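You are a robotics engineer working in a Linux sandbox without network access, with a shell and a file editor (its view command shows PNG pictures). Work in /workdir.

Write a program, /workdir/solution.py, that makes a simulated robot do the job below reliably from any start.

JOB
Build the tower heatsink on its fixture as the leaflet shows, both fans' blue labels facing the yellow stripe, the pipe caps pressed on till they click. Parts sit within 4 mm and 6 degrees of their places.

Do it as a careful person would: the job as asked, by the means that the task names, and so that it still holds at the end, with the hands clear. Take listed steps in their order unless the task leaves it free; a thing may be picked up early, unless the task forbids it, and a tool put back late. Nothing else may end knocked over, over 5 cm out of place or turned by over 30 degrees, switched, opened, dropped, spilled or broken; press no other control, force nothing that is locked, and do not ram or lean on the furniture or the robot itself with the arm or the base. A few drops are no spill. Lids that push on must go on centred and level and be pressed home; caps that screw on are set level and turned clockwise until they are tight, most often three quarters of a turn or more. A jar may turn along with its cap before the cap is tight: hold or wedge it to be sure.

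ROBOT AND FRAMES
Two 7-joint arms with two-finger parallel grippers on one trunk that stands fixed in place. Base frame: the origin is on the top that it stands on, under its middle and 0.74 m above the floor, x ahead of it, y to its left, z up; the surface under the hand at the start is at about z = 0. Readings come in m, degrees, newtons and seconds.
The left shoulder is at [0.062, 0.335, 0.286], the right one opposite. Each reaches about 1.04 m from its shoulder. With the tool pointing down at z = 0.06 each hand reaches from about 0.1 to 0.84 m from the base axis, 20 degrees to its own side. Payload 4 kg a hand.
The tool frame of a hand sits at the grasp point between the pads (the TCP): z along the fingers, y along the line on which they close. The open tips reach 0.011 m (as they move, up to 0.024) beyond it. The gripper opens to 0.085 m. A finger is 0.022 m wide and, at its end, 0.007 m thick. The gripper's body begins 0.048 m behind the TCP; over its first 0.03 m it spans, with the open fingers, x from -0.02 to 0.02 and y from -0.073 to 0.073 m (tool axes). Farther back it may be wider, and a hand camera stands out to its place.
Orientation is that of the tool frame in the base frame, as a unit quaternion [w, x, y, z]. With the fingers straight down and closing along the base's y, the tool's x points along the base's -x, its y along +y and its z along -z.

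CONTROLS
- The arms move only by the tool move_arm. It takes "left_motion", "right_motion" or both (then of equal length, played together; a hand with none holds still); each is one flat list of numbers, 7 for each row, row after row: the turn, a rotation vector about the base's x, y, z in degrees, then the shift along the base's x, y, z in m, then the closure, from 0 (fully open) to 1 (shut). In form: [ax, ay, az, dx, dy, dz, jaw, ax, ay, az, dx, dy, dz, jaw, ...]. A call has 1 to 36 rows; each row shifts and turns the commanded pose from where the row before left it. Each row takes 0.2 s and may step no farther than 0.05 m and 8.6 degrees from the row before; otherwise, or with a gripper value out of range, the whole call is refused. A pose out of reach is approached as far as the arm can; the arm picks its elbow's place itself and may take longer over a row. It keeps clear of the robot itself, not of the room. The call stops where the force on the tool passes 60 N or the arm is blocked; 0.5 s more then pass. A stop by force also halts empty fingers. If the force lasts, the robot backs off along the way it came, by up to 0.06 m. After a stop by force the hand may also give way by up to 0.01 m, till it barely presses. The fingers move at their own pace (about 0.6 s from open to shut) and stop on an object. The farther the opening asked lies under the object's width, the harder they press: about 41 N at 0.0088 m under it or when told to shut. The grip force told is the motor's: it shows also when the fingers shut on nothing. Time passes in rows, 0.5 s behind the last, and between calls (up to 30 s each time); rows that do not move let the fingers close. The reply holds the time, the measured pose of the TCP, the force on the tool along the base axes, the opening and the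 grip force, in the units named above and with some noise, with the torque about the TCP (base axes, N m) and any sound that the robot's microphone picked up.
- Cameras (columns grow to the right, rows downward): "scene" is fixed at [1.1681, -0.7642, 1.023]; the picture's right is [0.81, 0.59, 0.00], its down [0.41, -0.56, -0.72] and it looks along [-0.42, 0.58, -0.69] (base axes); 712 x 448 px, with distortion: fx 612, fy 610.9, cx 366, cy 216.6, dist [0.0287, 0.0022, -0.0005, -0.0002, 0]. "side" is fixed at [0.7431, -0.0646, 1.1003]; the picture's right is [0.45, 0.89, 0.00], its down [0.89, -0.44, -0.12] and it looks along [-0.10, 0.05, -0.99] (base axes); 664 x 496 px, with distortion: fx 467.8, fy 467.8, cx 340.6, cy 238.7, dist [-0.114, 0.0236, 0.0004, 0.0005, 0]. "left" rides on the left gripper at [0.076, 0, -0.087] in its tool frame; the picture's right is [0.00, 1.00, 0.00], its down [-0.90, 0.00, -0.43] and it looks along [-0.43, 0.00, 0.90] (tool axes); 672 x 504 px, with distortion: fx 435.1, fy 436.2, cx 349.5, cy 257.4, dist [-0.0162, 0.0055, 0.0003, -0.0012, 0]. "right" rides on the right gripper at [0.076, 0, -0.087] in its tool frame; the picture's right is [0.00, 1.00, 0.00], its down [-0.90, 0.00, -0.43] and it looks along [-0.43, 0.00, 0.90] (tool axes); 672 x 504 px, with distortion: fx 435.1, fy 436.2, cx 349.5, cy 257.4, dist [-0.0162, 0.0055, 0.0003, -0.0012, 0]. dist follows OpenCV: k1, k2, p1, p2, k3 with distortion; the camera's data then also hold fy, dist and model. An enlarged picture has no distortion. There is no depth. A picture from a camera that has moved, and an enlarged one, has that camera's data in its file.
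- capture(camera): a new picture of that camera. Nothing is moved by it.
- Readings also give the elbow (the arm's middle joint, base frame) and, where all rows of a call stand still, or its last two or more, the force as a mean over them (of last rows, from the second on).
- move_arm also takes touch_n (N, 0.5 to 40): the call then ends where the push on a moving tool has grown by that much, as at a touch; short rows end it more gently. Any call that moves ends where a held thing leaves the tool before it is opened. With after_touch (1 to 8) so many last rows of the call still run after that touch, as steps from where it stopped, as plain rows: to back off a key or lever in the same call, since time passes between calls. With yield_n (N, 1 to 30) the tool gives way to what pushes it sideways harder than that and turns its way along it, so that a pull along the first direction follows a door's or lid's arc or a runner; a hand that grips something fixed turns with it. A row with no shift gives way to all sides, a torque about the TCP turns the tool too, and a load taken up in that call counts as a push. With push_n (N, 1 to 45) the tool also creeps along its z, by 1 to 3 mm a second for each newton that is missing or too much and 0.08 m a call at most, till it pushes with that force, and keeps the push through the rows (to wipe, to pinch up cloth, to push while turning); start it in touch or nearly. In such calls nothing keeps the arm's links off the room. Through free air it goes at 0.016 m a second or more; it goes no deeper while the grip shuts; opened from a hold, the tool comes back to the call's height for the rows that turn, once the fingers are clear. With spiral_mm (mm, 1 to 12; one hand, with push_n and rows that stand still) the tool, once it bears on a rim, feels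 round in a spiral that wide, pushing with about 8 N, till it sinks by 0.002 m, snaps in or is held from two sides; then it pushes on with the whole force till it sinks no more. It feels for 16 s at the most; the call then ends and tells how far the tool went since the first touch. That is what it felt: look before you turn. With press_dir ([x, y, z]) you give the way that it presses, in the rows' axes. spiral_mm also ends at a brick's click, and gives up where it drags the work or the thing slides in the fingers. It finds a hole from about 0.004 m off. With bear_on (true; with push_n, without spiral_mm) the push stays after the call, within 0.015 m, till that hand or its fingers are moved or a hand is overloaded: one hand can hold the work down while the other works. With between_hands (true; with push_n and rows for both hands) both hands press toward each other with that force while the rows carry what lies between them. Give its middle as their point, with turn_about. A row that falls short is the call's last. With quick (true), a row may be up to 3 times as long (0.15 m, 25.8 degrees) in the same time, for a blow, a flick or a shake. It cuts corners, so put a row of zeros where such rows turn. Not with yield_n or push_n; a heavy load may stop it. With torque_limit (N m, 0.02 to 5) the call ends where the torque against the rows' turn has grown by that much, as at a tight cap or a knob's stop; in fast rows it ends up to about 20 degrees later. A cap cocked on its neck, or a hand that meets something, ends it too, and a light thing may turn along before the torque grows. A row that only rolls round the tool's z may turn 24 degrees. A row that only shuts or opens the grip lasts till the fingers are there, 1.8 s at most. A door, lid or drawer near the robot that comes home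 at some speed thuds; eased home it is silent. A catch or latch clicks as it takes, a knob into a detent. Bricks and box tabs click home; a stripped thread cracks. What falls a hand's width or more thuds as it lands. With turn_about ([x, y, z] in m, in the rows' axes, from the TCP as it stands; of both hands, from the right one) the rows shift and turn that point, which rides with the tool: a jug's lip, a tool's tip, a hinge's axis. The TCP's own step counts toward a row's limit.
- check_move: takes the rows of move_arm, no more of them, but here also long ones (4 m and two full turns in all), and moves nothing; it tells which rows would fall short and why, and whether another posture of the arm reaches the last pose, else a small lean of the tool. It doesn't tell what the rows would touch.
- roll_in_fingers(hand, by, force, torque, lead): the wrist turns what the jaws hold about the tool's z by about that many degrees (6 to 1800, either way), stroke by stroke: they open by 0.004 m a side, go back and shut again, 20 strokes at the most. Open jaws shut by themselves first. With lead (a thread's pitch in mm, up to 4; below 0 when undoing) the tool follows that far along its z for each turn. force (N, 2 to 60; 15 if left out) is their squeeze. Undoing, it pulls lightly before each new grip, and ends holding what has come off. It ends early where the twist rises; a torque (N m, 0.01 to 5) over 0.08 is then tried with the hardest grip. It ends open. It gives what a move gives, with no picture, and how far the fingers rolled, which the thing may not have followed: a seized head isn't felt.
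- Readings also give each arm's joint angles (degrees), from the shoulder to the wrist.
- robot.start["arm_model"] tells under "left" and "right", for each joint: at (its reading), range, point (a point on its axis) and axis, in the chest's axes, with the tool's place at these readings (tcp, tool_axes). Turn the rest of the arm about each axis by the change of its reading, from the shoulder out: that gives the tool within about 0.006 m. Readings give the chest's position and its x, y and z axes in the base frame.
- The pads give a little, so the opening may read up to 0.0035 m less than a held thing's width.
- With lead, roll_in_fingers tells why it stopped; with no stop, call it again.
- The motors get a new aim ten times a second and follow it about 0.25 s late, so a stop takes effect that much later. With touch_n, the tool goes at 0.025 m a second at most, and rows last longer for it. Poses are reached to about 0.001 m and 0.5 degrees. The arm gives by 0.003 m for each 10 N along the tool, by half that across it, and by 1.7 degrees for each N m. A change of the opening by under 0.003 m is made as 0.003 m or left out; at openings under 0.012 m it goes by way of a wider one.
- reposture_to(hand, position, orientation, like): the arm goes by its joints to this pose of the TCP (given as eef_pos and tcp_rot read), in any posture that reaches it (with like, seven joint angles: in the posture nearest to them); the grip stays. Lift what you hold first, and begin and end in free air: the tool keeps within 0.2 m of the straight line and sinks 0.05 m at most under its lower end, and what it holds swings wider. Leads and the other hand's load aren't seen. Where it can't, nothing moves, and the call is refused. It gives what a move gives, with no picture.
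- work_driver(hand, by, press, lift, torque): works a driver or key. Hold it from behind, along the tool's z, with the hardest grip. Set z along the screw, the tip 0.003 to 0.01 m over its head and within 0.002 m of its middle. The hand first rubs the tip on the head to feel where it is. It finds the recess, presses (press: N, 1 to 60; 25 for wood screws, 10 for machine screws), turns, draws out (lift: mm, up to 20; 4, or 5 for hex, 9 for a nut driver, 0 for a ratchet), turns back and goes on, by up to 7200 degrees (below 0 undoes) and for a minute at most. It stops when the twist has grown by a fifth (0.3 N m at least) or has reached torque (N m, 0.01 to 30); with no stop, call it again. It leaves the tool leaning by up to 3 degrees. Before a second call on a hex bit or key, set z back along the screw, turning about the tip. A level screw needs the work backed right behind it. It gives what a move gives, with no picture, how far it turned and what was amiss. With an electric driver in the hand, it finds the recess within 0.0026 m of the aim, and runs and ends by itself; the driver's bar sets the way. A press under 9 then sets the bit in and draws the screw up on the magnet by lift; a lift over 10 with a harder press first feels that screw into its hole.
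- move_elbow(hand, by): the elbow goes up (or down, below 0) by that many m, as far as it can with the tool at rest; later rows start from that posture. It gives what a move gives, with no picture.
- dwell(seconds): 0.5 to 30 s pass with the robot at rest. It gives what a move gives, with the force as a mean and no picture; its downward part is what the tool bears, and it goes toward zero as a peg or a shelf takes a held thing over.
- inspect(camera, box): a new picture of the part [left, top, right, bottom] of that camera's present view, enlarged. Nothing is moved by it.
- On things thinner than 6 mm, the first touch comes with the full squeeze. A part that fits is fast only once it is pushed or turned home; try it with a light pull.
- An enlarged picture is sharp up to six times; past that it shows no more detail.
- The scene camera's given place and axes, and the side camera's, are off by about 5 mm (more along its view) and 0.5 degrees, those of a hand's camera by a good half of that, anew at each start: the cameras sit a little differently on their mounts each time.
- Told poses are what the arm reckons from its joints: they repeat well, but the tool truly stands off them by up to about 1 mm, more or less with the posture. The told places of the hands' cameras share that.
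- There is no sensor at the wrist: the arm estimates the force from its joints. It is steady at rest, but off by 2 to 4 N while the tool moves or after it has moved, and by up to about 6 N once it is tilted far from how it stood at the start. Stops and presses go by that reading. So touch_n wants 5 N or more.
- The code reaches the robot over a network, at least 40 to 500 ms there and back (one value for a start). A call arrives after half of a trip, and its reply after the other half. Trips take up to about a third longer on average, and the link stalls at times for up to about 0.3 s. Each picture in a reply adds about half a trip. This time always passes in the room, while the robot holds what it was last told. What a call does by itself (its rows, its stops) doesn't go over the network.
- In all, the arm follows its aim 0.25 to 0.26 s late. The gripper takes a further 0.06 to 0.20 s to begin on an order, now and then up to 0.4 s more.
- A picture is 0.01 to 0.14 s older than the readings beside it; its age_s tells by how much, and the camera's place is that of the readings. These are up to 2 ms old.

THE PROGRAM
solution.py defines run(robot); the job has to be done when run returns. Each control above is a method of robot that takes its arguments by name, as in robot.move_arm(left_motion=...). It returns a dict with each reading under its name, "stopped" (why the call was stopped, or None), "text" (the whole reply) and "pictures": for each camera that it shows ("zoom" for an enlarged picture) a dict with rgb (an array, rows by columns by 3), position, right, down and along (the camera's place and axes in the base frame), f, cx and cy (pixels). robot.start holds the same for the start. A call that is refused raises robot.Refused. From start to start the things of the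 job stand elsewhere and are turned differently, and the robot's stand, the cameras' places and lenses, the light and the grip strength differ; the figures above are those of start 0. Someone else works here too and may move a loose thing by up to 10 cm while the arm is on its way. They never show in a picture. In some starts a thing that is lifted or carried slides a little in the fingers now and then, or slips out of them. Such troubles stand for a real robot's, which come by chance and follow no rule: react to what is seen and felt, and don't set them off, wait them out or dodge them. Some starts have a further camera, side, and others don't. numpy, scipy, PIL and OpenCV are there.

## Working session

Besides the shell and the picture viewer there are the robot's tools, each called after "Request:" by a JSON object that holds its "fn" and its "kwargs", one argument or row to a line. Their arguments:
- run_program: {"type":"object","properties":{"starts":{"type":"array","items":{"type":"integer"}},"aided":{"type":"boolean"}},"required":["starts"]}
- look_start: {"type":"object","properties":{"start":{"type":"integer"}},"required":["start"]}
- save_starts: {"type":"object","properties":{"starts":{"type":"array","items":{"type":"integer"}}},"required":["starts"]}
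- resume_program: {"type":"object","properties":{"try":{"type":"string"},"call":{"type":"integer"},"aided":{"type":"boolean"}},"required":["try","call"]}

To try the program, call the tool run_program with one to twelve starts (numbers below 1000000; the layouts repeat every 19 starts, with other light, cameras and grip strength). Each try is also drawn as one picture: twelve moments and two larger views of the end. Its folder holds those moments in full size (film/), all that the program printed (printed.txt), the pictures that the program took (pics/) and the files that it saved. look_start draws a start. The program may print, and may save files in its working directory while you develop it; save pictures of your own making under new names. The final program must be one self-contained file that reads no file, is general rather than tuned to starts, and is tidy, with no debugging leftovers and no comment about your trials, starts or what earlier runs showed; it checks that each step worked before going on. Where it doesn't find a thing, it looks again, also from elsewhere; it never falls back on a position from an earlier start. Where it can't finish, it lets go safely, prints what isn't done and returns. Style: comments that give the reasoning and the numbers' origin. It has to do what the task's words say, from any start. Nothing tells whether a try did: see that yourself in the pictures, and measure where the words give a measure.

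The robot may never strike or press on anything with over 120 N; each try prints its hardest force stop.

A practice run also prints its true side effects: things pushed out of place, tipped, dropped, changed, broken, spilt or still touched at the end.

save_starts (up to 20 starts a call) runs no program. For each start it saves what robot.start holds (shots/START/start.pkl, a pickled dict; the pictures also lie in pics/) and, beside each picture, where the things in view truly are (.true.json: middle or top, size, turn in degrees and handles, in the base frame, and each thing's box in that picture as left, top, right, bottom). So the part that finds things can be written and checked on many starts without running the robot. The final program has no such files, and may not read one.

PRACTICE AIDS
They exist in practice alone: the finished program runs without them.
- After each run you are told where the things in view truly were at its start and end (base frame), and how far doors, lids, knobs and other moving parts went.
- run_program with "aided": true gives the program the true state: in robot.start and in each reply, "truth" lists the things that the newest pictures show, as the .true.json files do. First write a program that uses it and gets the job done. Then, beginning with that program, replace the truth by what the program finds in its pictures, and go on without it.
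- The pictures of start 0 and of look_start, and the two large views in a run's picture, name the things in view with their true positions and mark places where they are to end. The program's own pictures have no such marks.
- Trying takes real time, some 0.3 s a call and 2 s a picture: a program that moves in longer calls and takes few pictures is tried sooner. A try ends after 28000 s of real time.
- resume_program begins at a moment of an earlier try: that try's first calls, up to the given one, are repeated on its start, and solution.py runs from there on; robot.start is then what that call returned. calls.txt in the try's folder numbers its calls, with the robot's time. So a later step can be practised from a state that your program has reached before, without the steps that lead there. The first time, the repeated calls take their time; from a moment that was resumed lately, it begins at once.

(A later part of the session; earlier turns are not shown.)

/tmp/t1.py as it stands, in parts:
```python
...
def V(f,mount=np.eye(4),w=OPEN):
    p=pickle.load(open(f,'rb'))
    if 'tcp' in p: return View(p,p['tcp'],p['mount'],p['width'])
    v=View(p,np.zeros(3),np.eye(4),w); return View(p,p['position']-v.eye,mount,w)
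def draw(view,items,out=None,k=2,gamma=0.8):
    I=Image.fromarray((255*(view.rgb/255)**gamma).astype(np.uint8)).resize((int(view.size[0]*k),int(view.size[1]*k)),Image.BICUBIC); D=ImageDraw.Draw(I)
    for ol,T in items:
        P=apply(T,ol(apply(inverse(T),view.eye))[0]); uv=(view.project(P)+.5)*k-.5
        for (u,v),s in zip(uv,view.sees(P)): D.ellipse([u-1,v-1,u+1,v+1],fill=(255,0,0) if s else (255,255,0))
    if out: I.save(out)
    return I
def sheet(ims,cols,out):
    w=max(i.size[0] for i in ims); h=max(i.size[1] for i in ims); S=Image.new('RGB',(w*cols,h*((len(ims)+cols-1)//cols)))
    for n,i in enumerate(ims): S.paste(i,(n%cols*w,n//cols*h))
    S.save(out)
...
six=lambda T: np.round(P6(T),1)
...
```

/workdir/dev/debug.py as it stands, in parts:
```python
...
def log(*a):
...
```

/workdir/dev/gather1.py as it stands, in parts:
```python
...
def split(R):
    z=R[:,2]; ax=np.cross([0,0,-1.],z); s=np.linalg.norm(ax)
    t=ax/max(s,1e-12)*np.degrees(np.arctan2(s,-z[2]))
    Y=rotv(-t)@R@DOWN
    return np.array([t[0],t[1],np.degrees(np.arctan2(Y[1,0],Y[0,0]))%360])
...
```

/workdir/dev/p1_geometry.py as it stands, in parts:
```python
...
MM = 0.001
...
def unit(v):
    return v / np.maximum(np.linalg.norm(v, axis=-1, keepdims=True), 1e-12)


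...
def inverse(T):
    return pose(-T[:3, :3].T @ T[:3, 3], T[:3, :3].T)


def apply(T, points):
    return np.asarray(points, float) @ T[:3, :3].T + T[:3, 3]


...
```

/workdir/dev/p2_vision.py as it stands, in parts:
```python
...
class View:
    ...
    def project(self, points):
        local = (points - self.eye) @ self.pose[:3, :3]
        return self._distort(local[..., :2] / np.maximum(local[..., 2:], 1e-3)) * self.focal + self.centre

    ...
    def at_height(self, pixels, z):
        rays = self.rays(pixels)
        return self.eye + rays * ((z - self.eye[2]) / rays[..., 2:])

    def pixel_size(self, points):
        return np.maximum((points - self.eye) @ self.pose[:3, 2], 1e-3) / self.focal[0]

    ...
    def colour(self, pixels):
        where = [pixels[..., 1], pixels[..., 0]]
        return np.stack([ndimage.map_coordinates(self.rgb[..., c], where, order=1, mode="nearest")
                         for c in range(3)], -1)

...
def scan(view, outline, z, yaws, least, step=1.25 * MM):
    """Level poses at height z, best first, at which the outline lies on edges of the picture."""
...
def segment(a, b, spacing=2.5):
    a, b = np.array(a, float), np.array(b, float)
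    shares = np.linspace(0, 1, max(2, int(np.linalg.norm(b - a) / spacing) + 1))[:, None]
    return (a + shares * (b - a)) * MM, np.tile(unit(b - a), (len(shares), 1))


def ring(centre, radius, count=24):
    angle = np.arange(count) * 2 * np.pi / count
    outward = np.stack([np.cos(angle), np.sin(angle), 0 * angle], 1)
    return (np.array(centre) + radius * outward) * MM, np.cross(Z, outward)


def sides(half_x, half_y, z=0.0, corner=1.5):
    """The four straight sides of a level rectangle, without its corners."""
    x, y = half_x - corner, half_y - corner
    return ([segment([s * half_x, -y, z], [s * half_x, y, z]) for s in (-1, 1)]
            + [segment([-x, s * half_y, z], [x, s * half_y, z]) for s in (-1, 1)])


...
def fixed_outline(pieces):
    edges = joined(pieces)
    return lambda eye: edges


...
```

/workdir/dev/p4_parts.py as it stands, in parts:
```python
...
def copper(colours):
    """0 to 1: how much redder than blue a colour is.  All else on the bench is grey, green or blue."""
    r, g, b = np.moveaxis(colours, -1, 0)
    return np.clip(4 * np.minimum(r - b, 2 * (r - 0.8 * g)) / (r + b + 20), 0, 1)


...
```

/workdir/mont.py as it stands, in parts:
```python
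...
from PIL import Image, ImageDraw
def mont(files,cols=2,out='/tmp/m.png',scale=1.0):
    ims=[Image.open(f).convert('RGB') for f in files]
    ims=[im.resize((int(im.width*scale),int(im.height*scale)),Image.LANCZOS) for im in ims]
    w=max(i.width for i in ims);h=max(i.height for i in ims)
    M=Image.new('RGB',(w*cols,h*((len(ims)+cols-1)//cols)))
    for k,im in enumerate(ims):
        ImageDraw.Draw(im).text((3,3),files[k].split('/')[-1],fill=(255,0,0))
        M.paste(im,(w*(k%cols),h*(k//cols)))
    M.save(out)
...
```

View /tmp/m0.png

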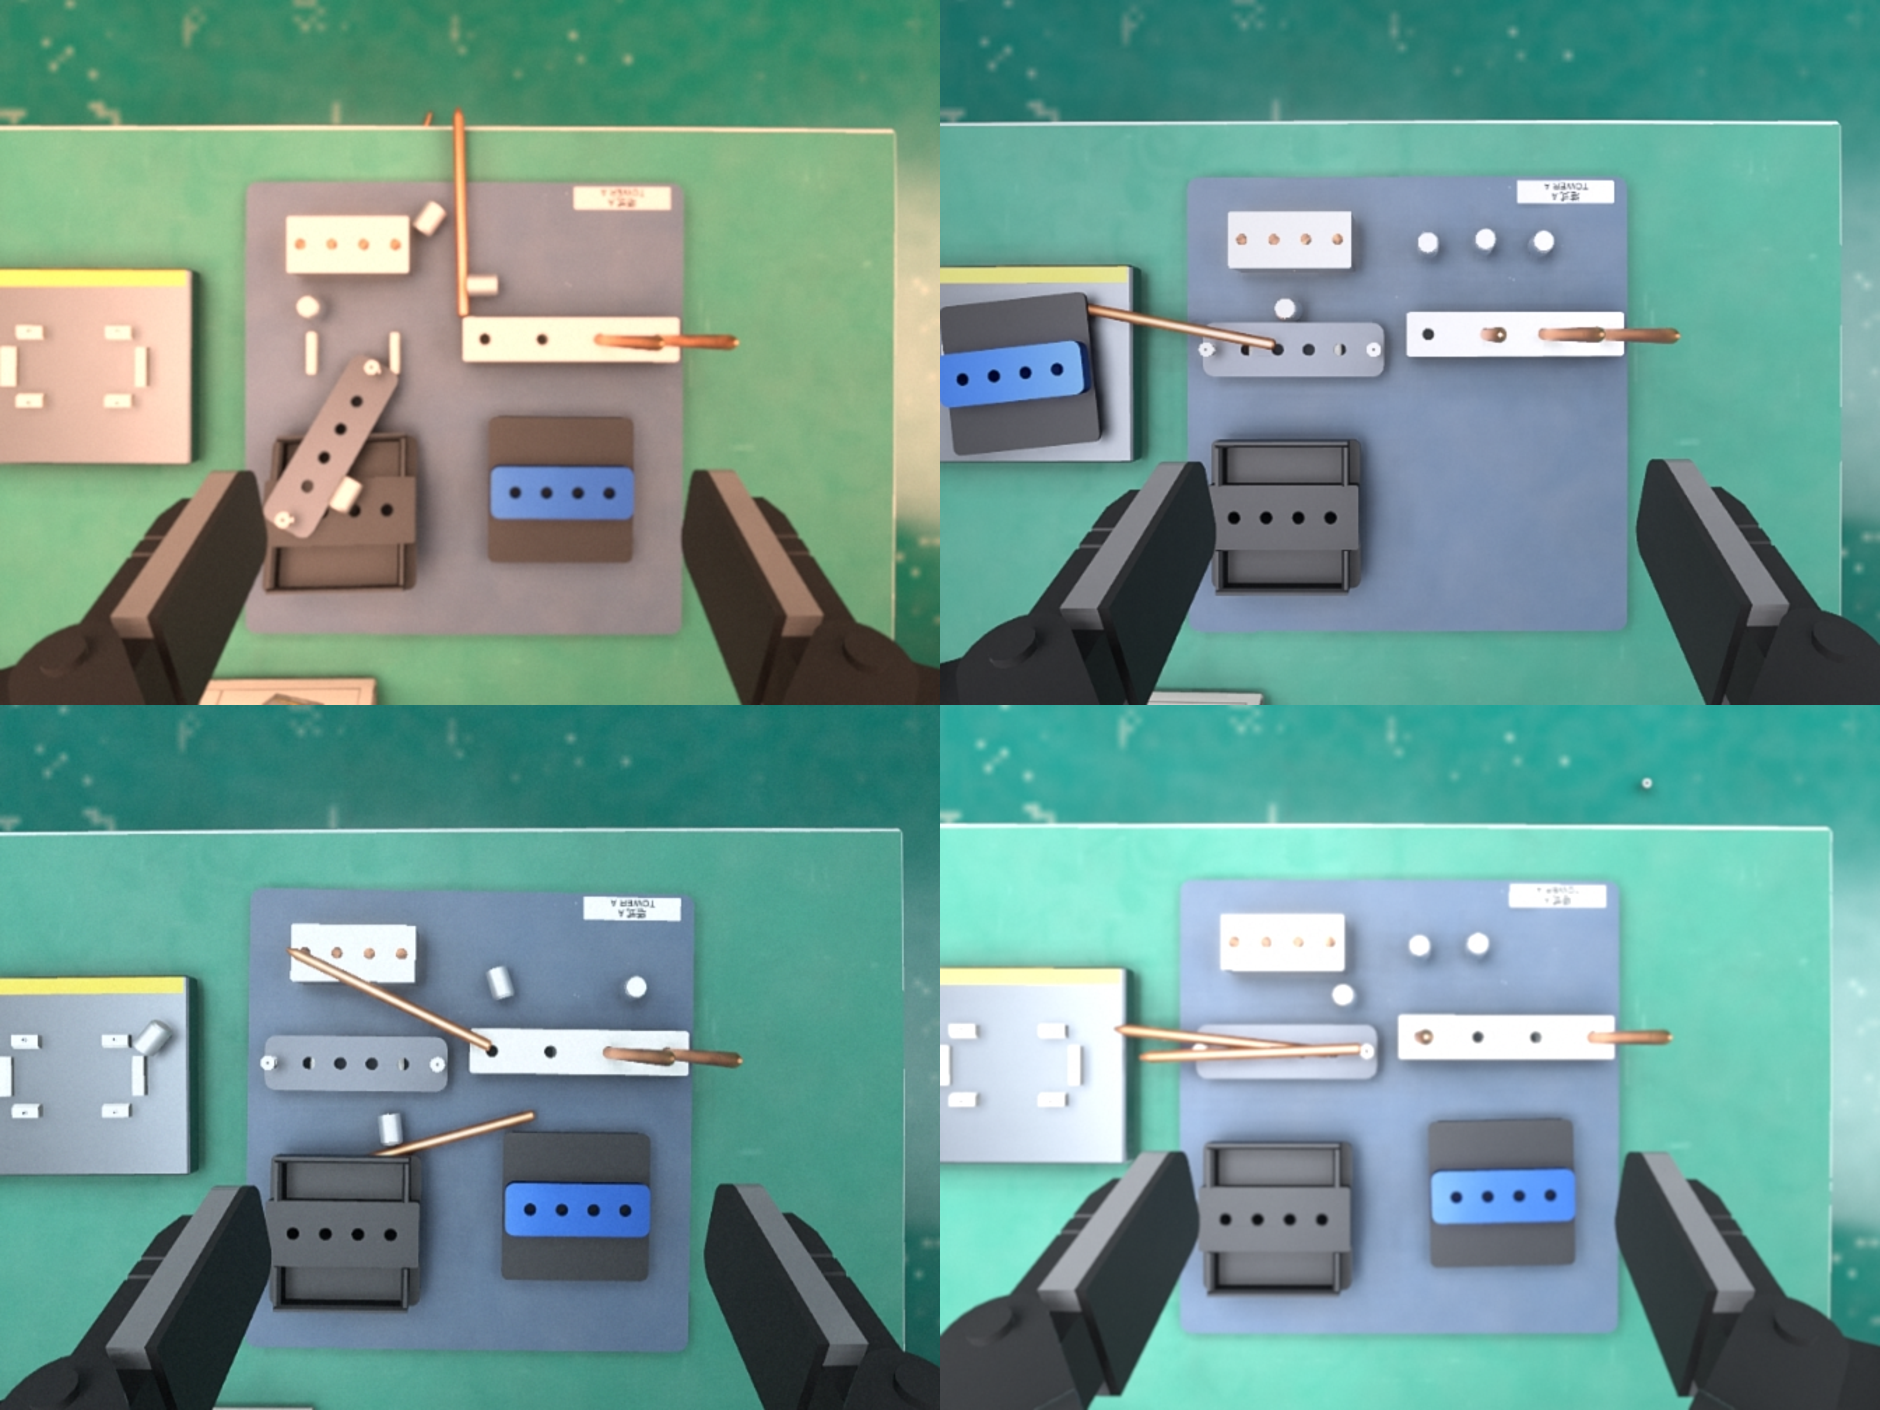

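View /tmp/m2.png

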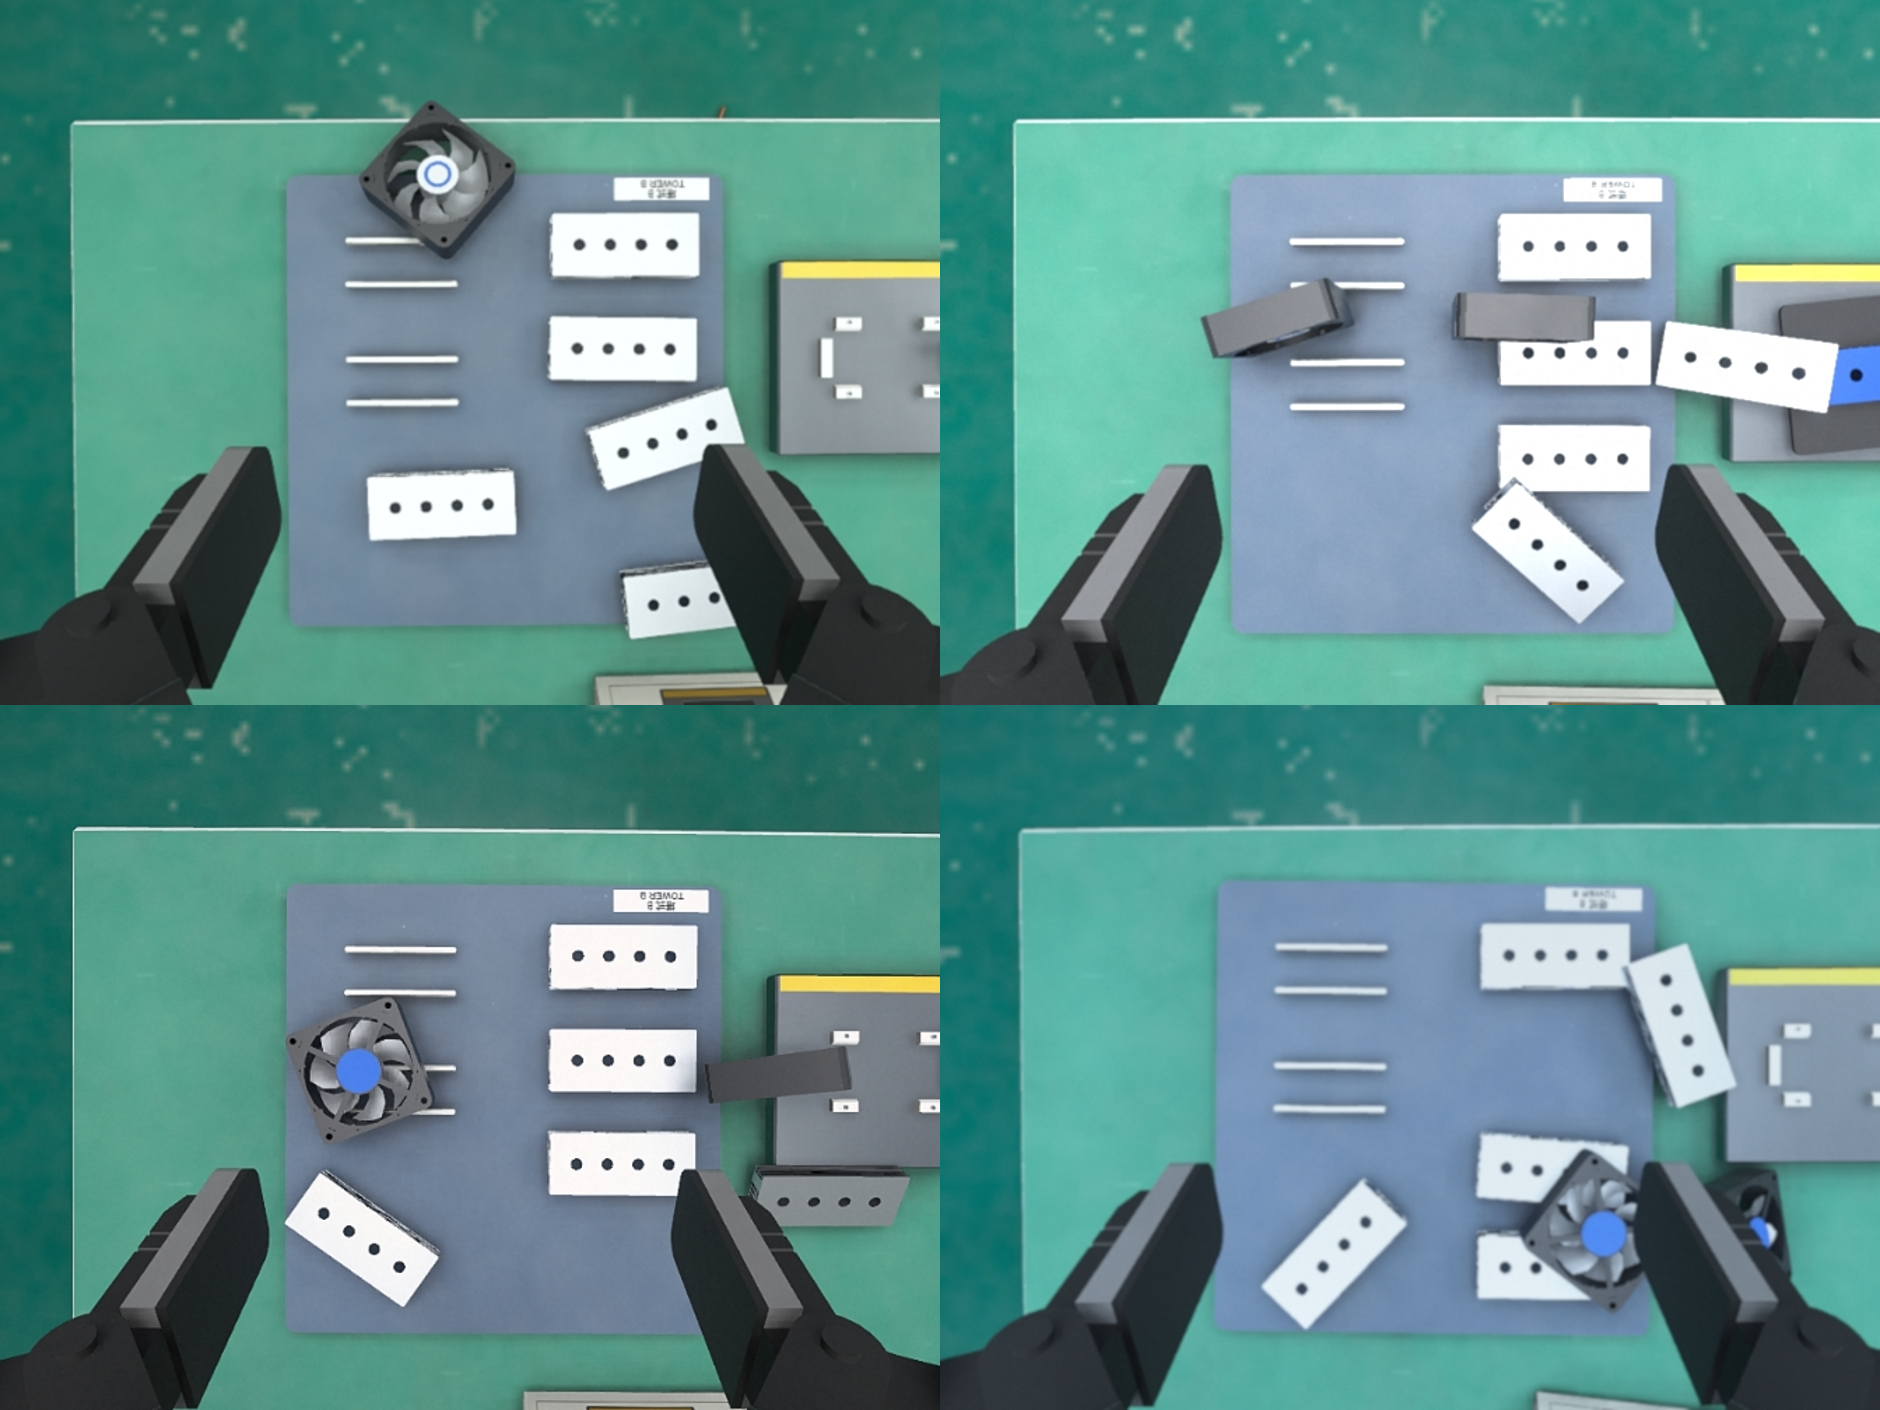

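```bash
cd /workdir && python3 - <<'EOF'
import glob,re
for f in sorted(glob.glob('runs/0*/log.txt')):
    L=open(f).read().split('\n'); cur=''
    for i,l in enumerate(L):
        if l.startswith('----'): cur=l[5:30]
        if 'left the tool' in l and l.startswith('      mv'):
            print(f[5:17],cur,'|',re.sub(r' d \[.*?\] F.*?q \[.*?\]','',L[i-1])[9:50],'->',re.sub(r' d \[.*?\] F.*?q \[.*?\]','',l)[9:110])
EOF
grep -h -B4 -A1 "TROUBLE" runs/016_start13/log.txt | cut -c1-250
```

```text
013_start16/ fin pack [0, 0, 56] 464.0 | l 662.7 [580.3 185.1  34. ]   -> l 664.6 [580.3 185.6  64.1]  ['stopped in row 5 (left hand): the held thing left the tool; the comman
014_start11/ fan cradle [0, 0, 0] 338. | r 363.6 [ 394.5 -224.    49. ]   -> r 365.7 [ 394.4 -224.3   79.3]  ['stopped in row 5 (right hand): the held thing left the tool; the co
014_start16/ fin pack [0, 0, 0] 450.1 | l 480.8 [385.4 344.2  33.8]   -> l 482.6 [384.8 344.2  62.7]  ['stopped in row 5 (left hand): the held thing left the tool; the comman
014_start16/ fan [35, 0, 0] 776.5 | l 793.0 [570.1 300.7  73.9]   -> l 795.5 [570.6 302.4 109.5]  ['stopped in row 5 (left hand): the held thing left the tool; the comman
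014_start2/l fin pack [0, 0, 14] 512.1 | l 527.3 [358.  185.   63.9]   -> l 529.1 [357.1 185.3 198. ]  ['stopped in row 5 (left hand): the held thing left the tool; the comman
014_start5/l top cover [0, 0, 0] 768.9 | r 797.9 [ 409.9 -399.9   71.7]   -> r 799.4 [ 410.4 -399.6  163.8]  ['stopped in row 4 (right hand): the held thing left the tool; the co
015_start16/ heat pipe [0, 11, 0] 210. | r 236.1 [ 520.2 -340.   176.1]   -> r 240.8 [457.5 -39.6 289.9]  ['heard: thud', 'stopped in row 20 (right hand): the held thing left the
015_start16/ heat pipe [0, 11, 0] 210. | r 294.8 [ 519.4 -419.8  177.4]   -> r 300.2 [456.7 -39.  329.1]  ['heard: thud', 'stopped in row 21 (right hand): the held thing left the
015_start2/l spring bracket [0, 0, 0]  | r 371.3 [ 509.8 -303.3   32.5]   -> r 372.9 [ 509.5 -303.3   57.4]  ['stopped in row 5 (right hand): the held thing left the tool; the co
016_start2/l  | r 332.1 [ 510.1 -186.5   32.3]   -> r 333.7 [ 509.5 -186.4   60.9]  ['stopped in row 5 (right hand): the held thing left the tool; the co
```

```bash
cd /workdir && cat > /tmp/t13.py <<'EOF'
exec(open('/tmp/t1.py').read())
def laid(outline, upright):
    def edges(eye):
        points, tangents, line = outline(apply(inverse(upright), eye))
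        return apply(upright, points), tangents @ upright[:3, :3].T, line
    return edges
LP=fixed_outline(sides(4,74)[:2]); LC=fixed_outline(sides(7.8,10.5)); LF=fixed_outline(sides(40,40,corner=6)+[ring([0,0,0],15,40)])
ims=[]
for d in sorted(glob.glob('runs/016_start*')):
    ks=[int(l.split()[1]) for l in open(d+'/log.txt') if l.startswith('SURVEY')]
    v=V(f'{d}/v{ks[0]:03d}.pkl'); t=time.time()
    P=[T for T in scan(v,LP,0.014,np.arange(0,180,1.5),0.25)[:200] if copper(v.colour(v.project(apply(T,np.array([[x,y,0] for x in(-2,2) for y in range(-60,61,10)])*MM)))).mean()>0.55]
    def bright(T):
        a=np.median(v.colour(v.project(apply(T,ring([0,0,0],4)[0]))).mean(1)); b=np.percentile(v.colour(v.project(apply(T,ring([0,0,0],15)[0]))).mean(1),60); return a/b
    C0=scan(v,LC,0.014,np.arange(0,180,10),0.25)
    C=[(i,T) for i,T in enumerate(C0[:100]) if bright(T)>1.1]
    print(d,len(P),[six(T)[[0,1,5]] for T in P[:6]]); print('   ',len(C0),len(C),[(i,six(T)[[0,1,5]],round(bright(T),2)) for i,T in C[:8]],time.time()-t)
    ims.append(draw(v,[(LP,T) for T in P[:6]]+[(LC,T) for i,T in C[:8]],k=1.4,gamma=1))
    for k in ks[2:]:
        v=V(f'{d}/v{k:03d}.pkl')
        F=scan(v,LF,0.033,np.arange(0,90,3),0.15); print('   fan',[six(T)[[0,1,5]] for T in F[:4]])
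sheet(ims,2,'/tmp/m.png')
EOF
python3 /tmp/t13.py
```

```text
runs/016_start13 13 [array([ 612.5, -322.7,   90. ]), array([ 596.2, -322.7,   90. ]), array([ 272.5, -185.2,    0. ]), array([ 272.5, -227.7,    0. ]), array([566.2, -51.4, 178.5]), array([ 521.2, -450.2,    0. ])]
    211 32 [(0, array([ 607.5, -301.4,   50. ]), np.float32(1.79)), (1, array([ 622.5, -413.9,    0. ]), np.float32(1.5)), (2, array([ 622.5, -463.9,    0. ]), np.float32(1.53)), (4, array([ 410. , -241.4,   60. ]), np.float32(2.16)), (5, array([475. , -12.7,   0. ]), np.float32(1.35)), (6, array([ 560. , -338.9,    0. ]), np.float32(1.65)), (7, array([523.7, -76.4,   0. ]), np.float32(1.12)), (8, array([475. , -76.4,   0. ]), np.float32(1.17))] 0.8950421810150146
   fan [array([629.2, 273.5,  51. ]), array([569.2, 116. ,   0. ]), array([591.7, 111. ,   0. ]), array([569.2, 132.3,   0. ])]
   fan [array([627.9, 272. ,  51. ]), array([571.6, 104.5,   0. ]), array([476.6, -10.5,   0. ]), array([594.1, 104.5,   0. ])]
runs/016_start2 3 [array([564.8, -51.5, 178.5]), array([ 521.1, -442.8,  178.5]), array([ 519.8, -461.5,  178.5])]
    238 34 [(0, array([ 622.3, -414. ,    0. ]), np.float32(1.63)), (1, array([ 622.3, -464. ,    0. ]), np.float32(1.65)), (2, array([ 521.1, -119. ,   90. ]), np.float32(1.34)), (3, array([ 601.1, -207.8,    0. ]), np.float32(1.24)), (6, array([ 601.1, -275.3,    0. ]), np.float32(1.18)), (8, array([ 429.8, -269. ,   90. ]), np.float32(1.15)), (9, array([ 622.3, -432.8,    0. ]), np.float32(1.16)), (10, array([ 576.1, -275.3,    0. ]), np.float32(1.28))] 0.8894076347351074
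   fan [array([569.8, 117.2,   0. ]), array([591.1, 117.2,   0. ]), array([587.3, 161. ,   0. ]), array([591.1, 133.5,   0. ])]
   fan [array([572., 105.,   0.]), array([540.7, 293.7,   0. ]), array([572. , 121.2,   0. ]), array([588.2, 100. ,   0. ])]
runs/016_start6 3 [array([565.7,  -1.4,   0. ]), array([565.7,  -8.9,   0. ]), array([ 513.2, -415.1,  177. ])]
    254 32 [(0, array([ 617. , -367.6,    0. ]), np.float32(1.8)), (1, array([ 615.7, -416.4,    0. ]), np.float32(1.84)), (2, array([ 462. , -220.1,  100. ]), np.float32(2.06)), (3, array([ 564.5, -297.6,  110. ]), np.float32(1.9)), (4, array([527. ,  39.9,   0. ]), np.float32(1.49)), (5, array([478.2, -23.9,   0. ]), np.float32(1.28)), (6, array([ 573.2, -227.6,    0. ]), np.float32(1.2)), (7, array([473.2,  39.9,   0. ]), np.float32(1.55))] 0.9144797325134277
   fan [array([499.3, 375.6,  21. ]), array([569.3, 165.6,   0. ]), array([569.3, 181.8,   0. ]), array([569.3, 204.3,   0. ])]
   fan [array([498.1, 379.7,  21. ]), array([571.8, 154.7,   0. ]), array([594.3, 149.7,   0. ]), array([476.8,  39.7,   0. ])]
runs/016_start7 0 []
    226 26 [(0, array([576.8,  39.5,   0. ]), np.float32(1.17)), (1, array([ 671.8, -413. ,    0. ]), np.float32(1.37)), (2, array([524.3,  39.5,   0. ]), np.float32(1.22)), (3, array([ 673., -363.,    0.]), np.float32(1.33)), (6, array([ 603. , -236.8,   30. ]), np.float32(1.59)), (8, array([ 634.3, -331.8,  120. ]), np.float32(1.44)), (10, array([ 673. , -374.3,    0. ]), np.float32(1.18)), (12, array([ 651.8, -224.3,    0. ]), np.float32(1.17))] 0.9025638103485107
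   fan [array([434.9, 173.6,  51. ]), array([634.9, 216.1,  87. ]), array([677.4, 537.3,   0. ]), array([471.1, 219.8,  81. ])]
   fan [array([434.6, 178.6,  54. ]), array([428.3,  72.4,  24. ]), array([578.3,  39.9,   0. ]), array([525.8,  39.9,   0. ])]
```

View /tmp/m.png

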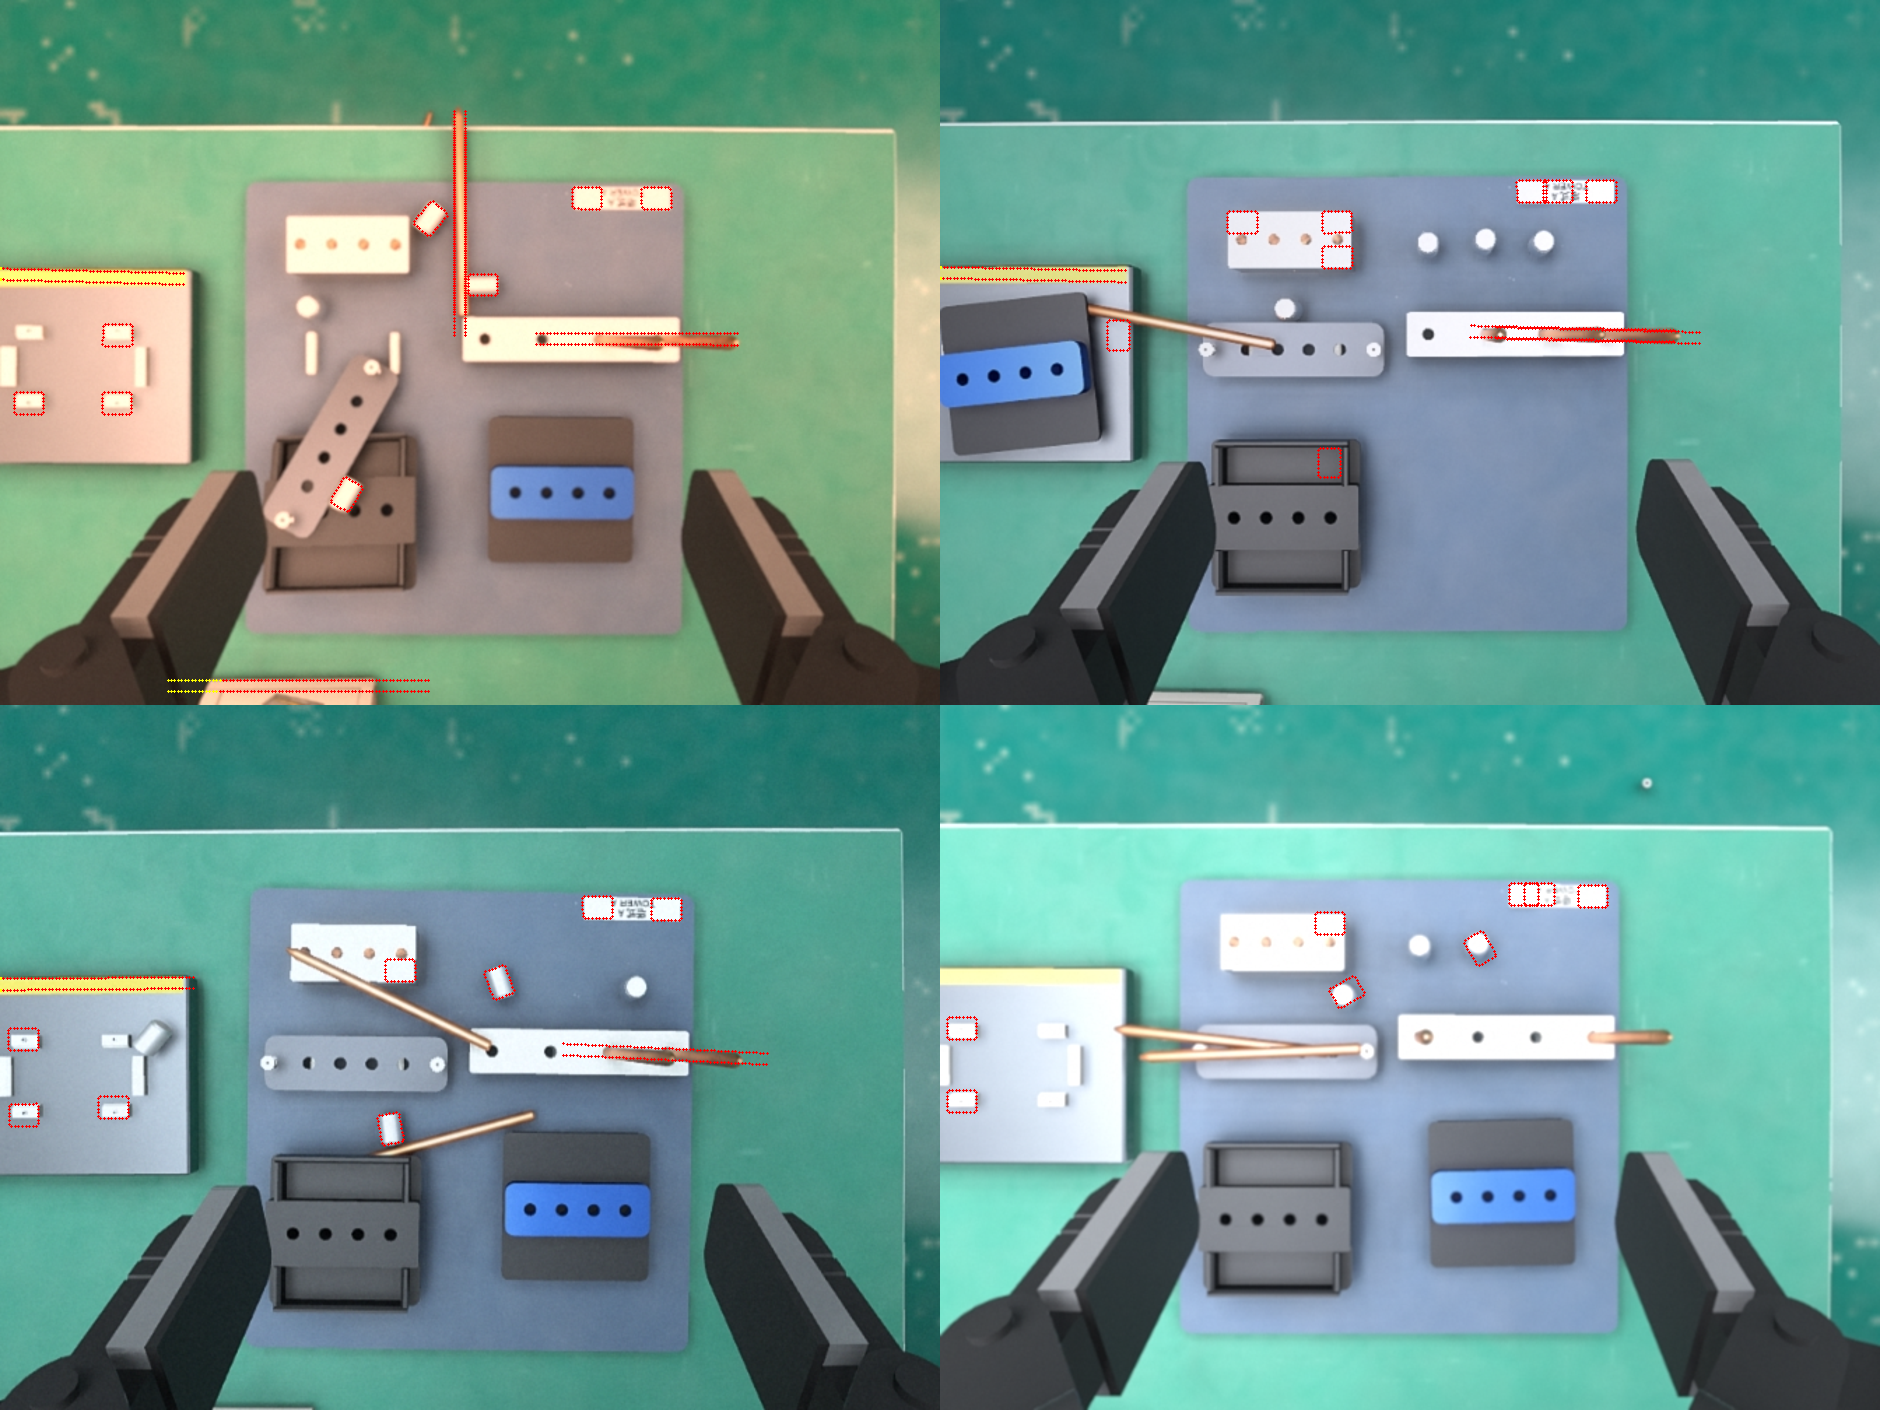

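```bash
cd /workdir && cat > /tmp/t14.py <<'EOF'
exec(open('/tmp/t1.py').read())
for d,k,a,b in (('016_start2',34,(1095-940,310),(1270-940,344)),('016_start6',50,(300,250),(480,338)),('016_start6',50,(400,443),(525,411)),('016_start7',85,(1130-940,325),(1250-940,336)),('016_start13',35,(459,130),(462,290)),('016_start13',35,(20,275),(180,277)),('016_start2',34,(10,272),(180,272))):
    v=V(f'runs/{d}/v{k:03d}.pkl'); a=np.array(a)/1.4;b=np.array(b)/1.4; n=unit(b-a)[::-1]*[1,-1]
    P=a+np.linspace(0,1,30)[:,None]*(b-a)
    C=np.array([np.median(v.colour(P+o*n),0) for o in range(-7,8)])
    print(d); print(C.T.round().astype(int)); print(copper(C).round(2))
EOF
python3 /tmp/t14.py
```

```text
016_start2
[[125 127 129 136 137 183 233 249 235 185 138 141 162 159 148]
 [136 133 131 120 108 149 206 228 210 153 106 118 155 160 152]
 [146 143 137 117  87 125 185 211 195 129  86 115 164 175 170]]
[0.   0.   0.   0.29 0.82 0.72 0.44 0.31 0.36 0.67 0.85 0.39 0.   0.   0.  ]
016_start6
[[ 97  98 102 112 132 167 223 253 251 215 164 136 125 130 150]
 [109 108 106 101 108 137 201 239 238 191 140 108 111 123 156]
 [128 126 120 104  95 116 180 219 219 170 118  92 105 127 165]]
[0.   0.   0.   0.13 0.6  0.67 0.41 0.27 0.26 0.45 0.6  0.72 0.31 0.05 0.  ]
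016_start6
[[ 89  93 100 121 168 227 251 233 177 121 101 100  98  96  99]
 [100  96  90  95 139 205 234 213 150  97  89 104 111 113 118]
 [117 106  88  84 117 184 209 188 130  85  90 119 131 135 142]]
[0.   0.   0.25 0.66 0.68 0.4  0.35 0.4  0.57 0.65 0.2  0.   0.   0.   0.  ]
016_start7
[[117 122 144 173 220 251 255 255 236 196 175 151 148 147 149]
 [149 140 126 141 184 233 250 243 208 167 158 159 162 167 171]
 [136 126 110 116 157 206 224 211 182 148 144 166 183 191 196]]
[0.   0.   0.5  0.73 0.64 0.38 0.25 0.36 0.49 0.53 0.37 0.   0.   0.   0.  ]
016_start13
[[153 155 162 179 211 246 255 255 255 247 225 189 166 155 154]
 [133 129 123 122 139 181 211 217 200 179 152 129 125 130 134]
 [122 117 105  93 101 128 152 154 138 123 109 101 105 115 122]]
[0.42 0.52 0.8  1.   1.   1.   0.96 0.94 1.   1.   1.   1.   0.83 0.56 0.43]
016_start13
[[254 255 255 255 255 255 255 255 255 255 255 245 193 157 143]
 [231 245 253 254 255 255 255 255 255 253 243 217 166 150 155]
 [155 142 131 126 124 124 123 123 122 122 120 113  91  93 110]]
[0.93 1.   1.   1.   1.   1.   1.   1.   1.   1.   1.   1.   1.   0.94 0.49]
016_start2
[[212 223 226 226 226 226 226 226 227 227 215 150 102 101 100]
 [210 221 223 223 223 223 223 223 223 224 212 152 120 137 145]
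 [161 146 137 135 135 136 136 136 138 145 144 104  93 121 131]]
[0.53 0.79 0.92 0.95 0.95 0.94 0.95 0.94 0.92 0.84 0.76 0.68 0.17 0.   0.  ]
```

```bash
cd /workdir && cat > /tmp/t13.py <<'EOF'
exec(open('/tmp/t1.py').read())
LP=fixed_outline(sides(4,74)[:2])
def red(v,T):
    spots=np.array([[[x,y,0] for y in range(-70,71,10)] for x in (-9,-2.5,0,2.5,9)])*MM
    r,g,b=np.moveaxis(v.colour(v.project(apply(T,spots))),-1,0)
    on=(r-g)[1:4].mean(0); return np.mean(on>np.maximum(0,(r-g)[[0,4]].min(0))+10)
for d,k in (('016_start2',34),('016_start2',35),('016_start6',50),('016_start6',51),('016_start7',85),('016_start7',86),('016_start13',35),('016_start13',36),('015_start16',40),('015_start16',41)):
    v=V(f'runs/{d}/v{k:03d}.pkl')
    P=scan(v,LP,0.014,np.arange(0,180,1.5),0.25)
    print(d,len(P),[(i,*six(T)[[0,1,5]].tolist(),round(float(red(v,T)),2)) for i,T in enumerate(P) if red(v,T)>0.75][:8])
EOF
python3 /tmp/t13.py
```

```text
016_start2 127 [(23, 529.8, -157.8, 169.5, 0.93), (24, 528.6, -165.3, 168.0, 0.93), (74, 521.1, -442.8, 178.5, 0.8)]
016_start2 113 [(14, 528.7, -159.5, 169.5, 0.87), (59, 502.5, -454.5, 166.5, 0.8)]
016_start6 135 [(14, 553.2, -225.1, 154.5, 1.0)]
016_start6 110 [(6, 549.8, -234.0, 154.5, 1.0)]
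016_start7 115 [(1, 558.0, -170.5, 1.5, 1.0), (12, 569.3, -153.0, 174.0, 1.0)]
016_start7 106 [(6, 567.1, -174.2, 174.0, 1.0), (7, 568.4, -162.9, 174.0, 0.87), (10, 569.6, -151.7, 174.0, 0.87)]
016_start13 115 [(1, 501.2, -401.4, 0.0, 1.0), (2, 612.5, -322.7, 90.0, 1.0), (3, 596.2, -322.7, 90.0, 1.0), (19, 541.2, -405.2, 0.0, 1.0), (30, 272.5, -185.2, 0.0, 0.8), (39, 521.2, -450.2, 0.0, 0.8), (40, 510.0, -437.7, 9.0, 0.8), (43, 488.7, -640.2, 90.0, 0.93)]
016_start13 96 [(3, 611.6, -322.3, 90.0, 1.0), (4, 596.6, -322.3, 90.0, 0.93), (15, 564.1, -48.6, 178.5, 0.8), (37, 555.3, -49.8, 0.0, 1.0)]
015_start16 124 [(16, 370.0, -8.9, 73.5, 0.87), (22, 396.2, -16.4, 73.5, 0.87), (23, 406.2, -18.9, 75.0, 0.8), (116, 498.7, 6.1, 1.5, 0.93)]
015_start16 61 [(36, 469.3, 70.8, 19.5, 0.8)]
```

```bash
cd /workdir && cat > /tmp/t13.py <<'EOF'
exec(open('/tmp/t1.py').read())
import copy
LP=fixed_outline(sides(4,74)[:2])
def copper2(view):
    red=ndimage.gaussian_filter(view.rgb[...,0]-view.rgb[...,1],1)
    size=int(0.028/view.pixel_size(view.at_height(view.centre,0)))
    return np.clip((red-np.maximum(ndimage.grey_opening(red,size),0))/20,0,1)
ims=[]
for d,k in (('016_start2',34),('016_start6',50),('016_start7',85),('016_start13',35),('015_start16',40),('015_start16',41)):
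    v=V(f'runs/{d}/v{k:03d}.pkl'); c=copy.copy(v); m=copper2(v); c.rgb=np.repeat(m[...,None],3,2)*100
    P=scan(c,LP,0.014,np.arange(0,180,1.5),0.1)
    def on(T): return c.colour(c.project(apply(T,segment([0,-74,0],[0,74,0])[0]))).mean()/100
    Q=sorted([T for T in P if on(T)>0.55],key=lambda T:-on(T))
    print(d,len(P),[(*six(T)[[0,1,5]].tolist(),round(float(on(T)),2)) for T in Q][:8])
    c.rgb=c.rgb*2
    ims.append(draw(c,[(LP,T) for T in Q[:6]],k=1,gamma=1))
sheet(ims,3,'/tmp/m.png')
EOF
python3 /tmp/t13.py
```

```text
016_start2 8 [(526.1, -169.0, 169.5, 0.92), (528.6, -156.5, 169.5, 0.91), (521.1, -451.5, 178.5, 0.81), (521.1, -474.0, 178.5, 0.68), (519.8, -492.8, 178.5, 0.68)]
016_start6 12 [(553.2, -221.4, 154.5, 0.87), (458.2, -271.4, 15.0, 0.7), (510.7, -440.1, 177.0, 0.66), (512.0, -416.4, 177.0, 0.65), (513.2, -393.9, 177.0, 0.65)]
016_start7 9 [(558.0, -169.3, 1.5, 0.91), (559.3, -199.3, 3.0, 0.77), (569.3, -143.0, 174.0, 0.76), (568.0, -153.0, 174.0, 0.75), (570.5, -130.5, 174.0, 0.71)]
016_start13 327 [(611.2, -321.4, 90.0, 1.0), (596.2, -321.4, 90.0, 0.92), (611.2, -248.9, 0.0, 0.8), (611.2, -271.4, 0.0, 0.79), (628.7, -232.7, 0.0, 0.78), (611.2, -241.4, 0.0, 0.75), (612.5, -230.2, 178.5, 0.71), (521.2, -485.2, 178.5, 0.71)]
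015_start16 141 [(370.0, -8.9, 75.0, 0.9), (498.7, 3.6, 1.5, 0.88), (397.5, -16.4, 75.0, 0.83), (416.2, -21.4, 75.0, 0.7)]
015_start16 40 [(474.3, 55.8, 21.0, 0.86), (480.5, 39.5, 21.0, 0.81), (484.3, 30.8, 21.0, 0.74), (456.8, 39.5, 157.5, 0.67), (491.8, 10.8, 21.0, 0.63)]
```

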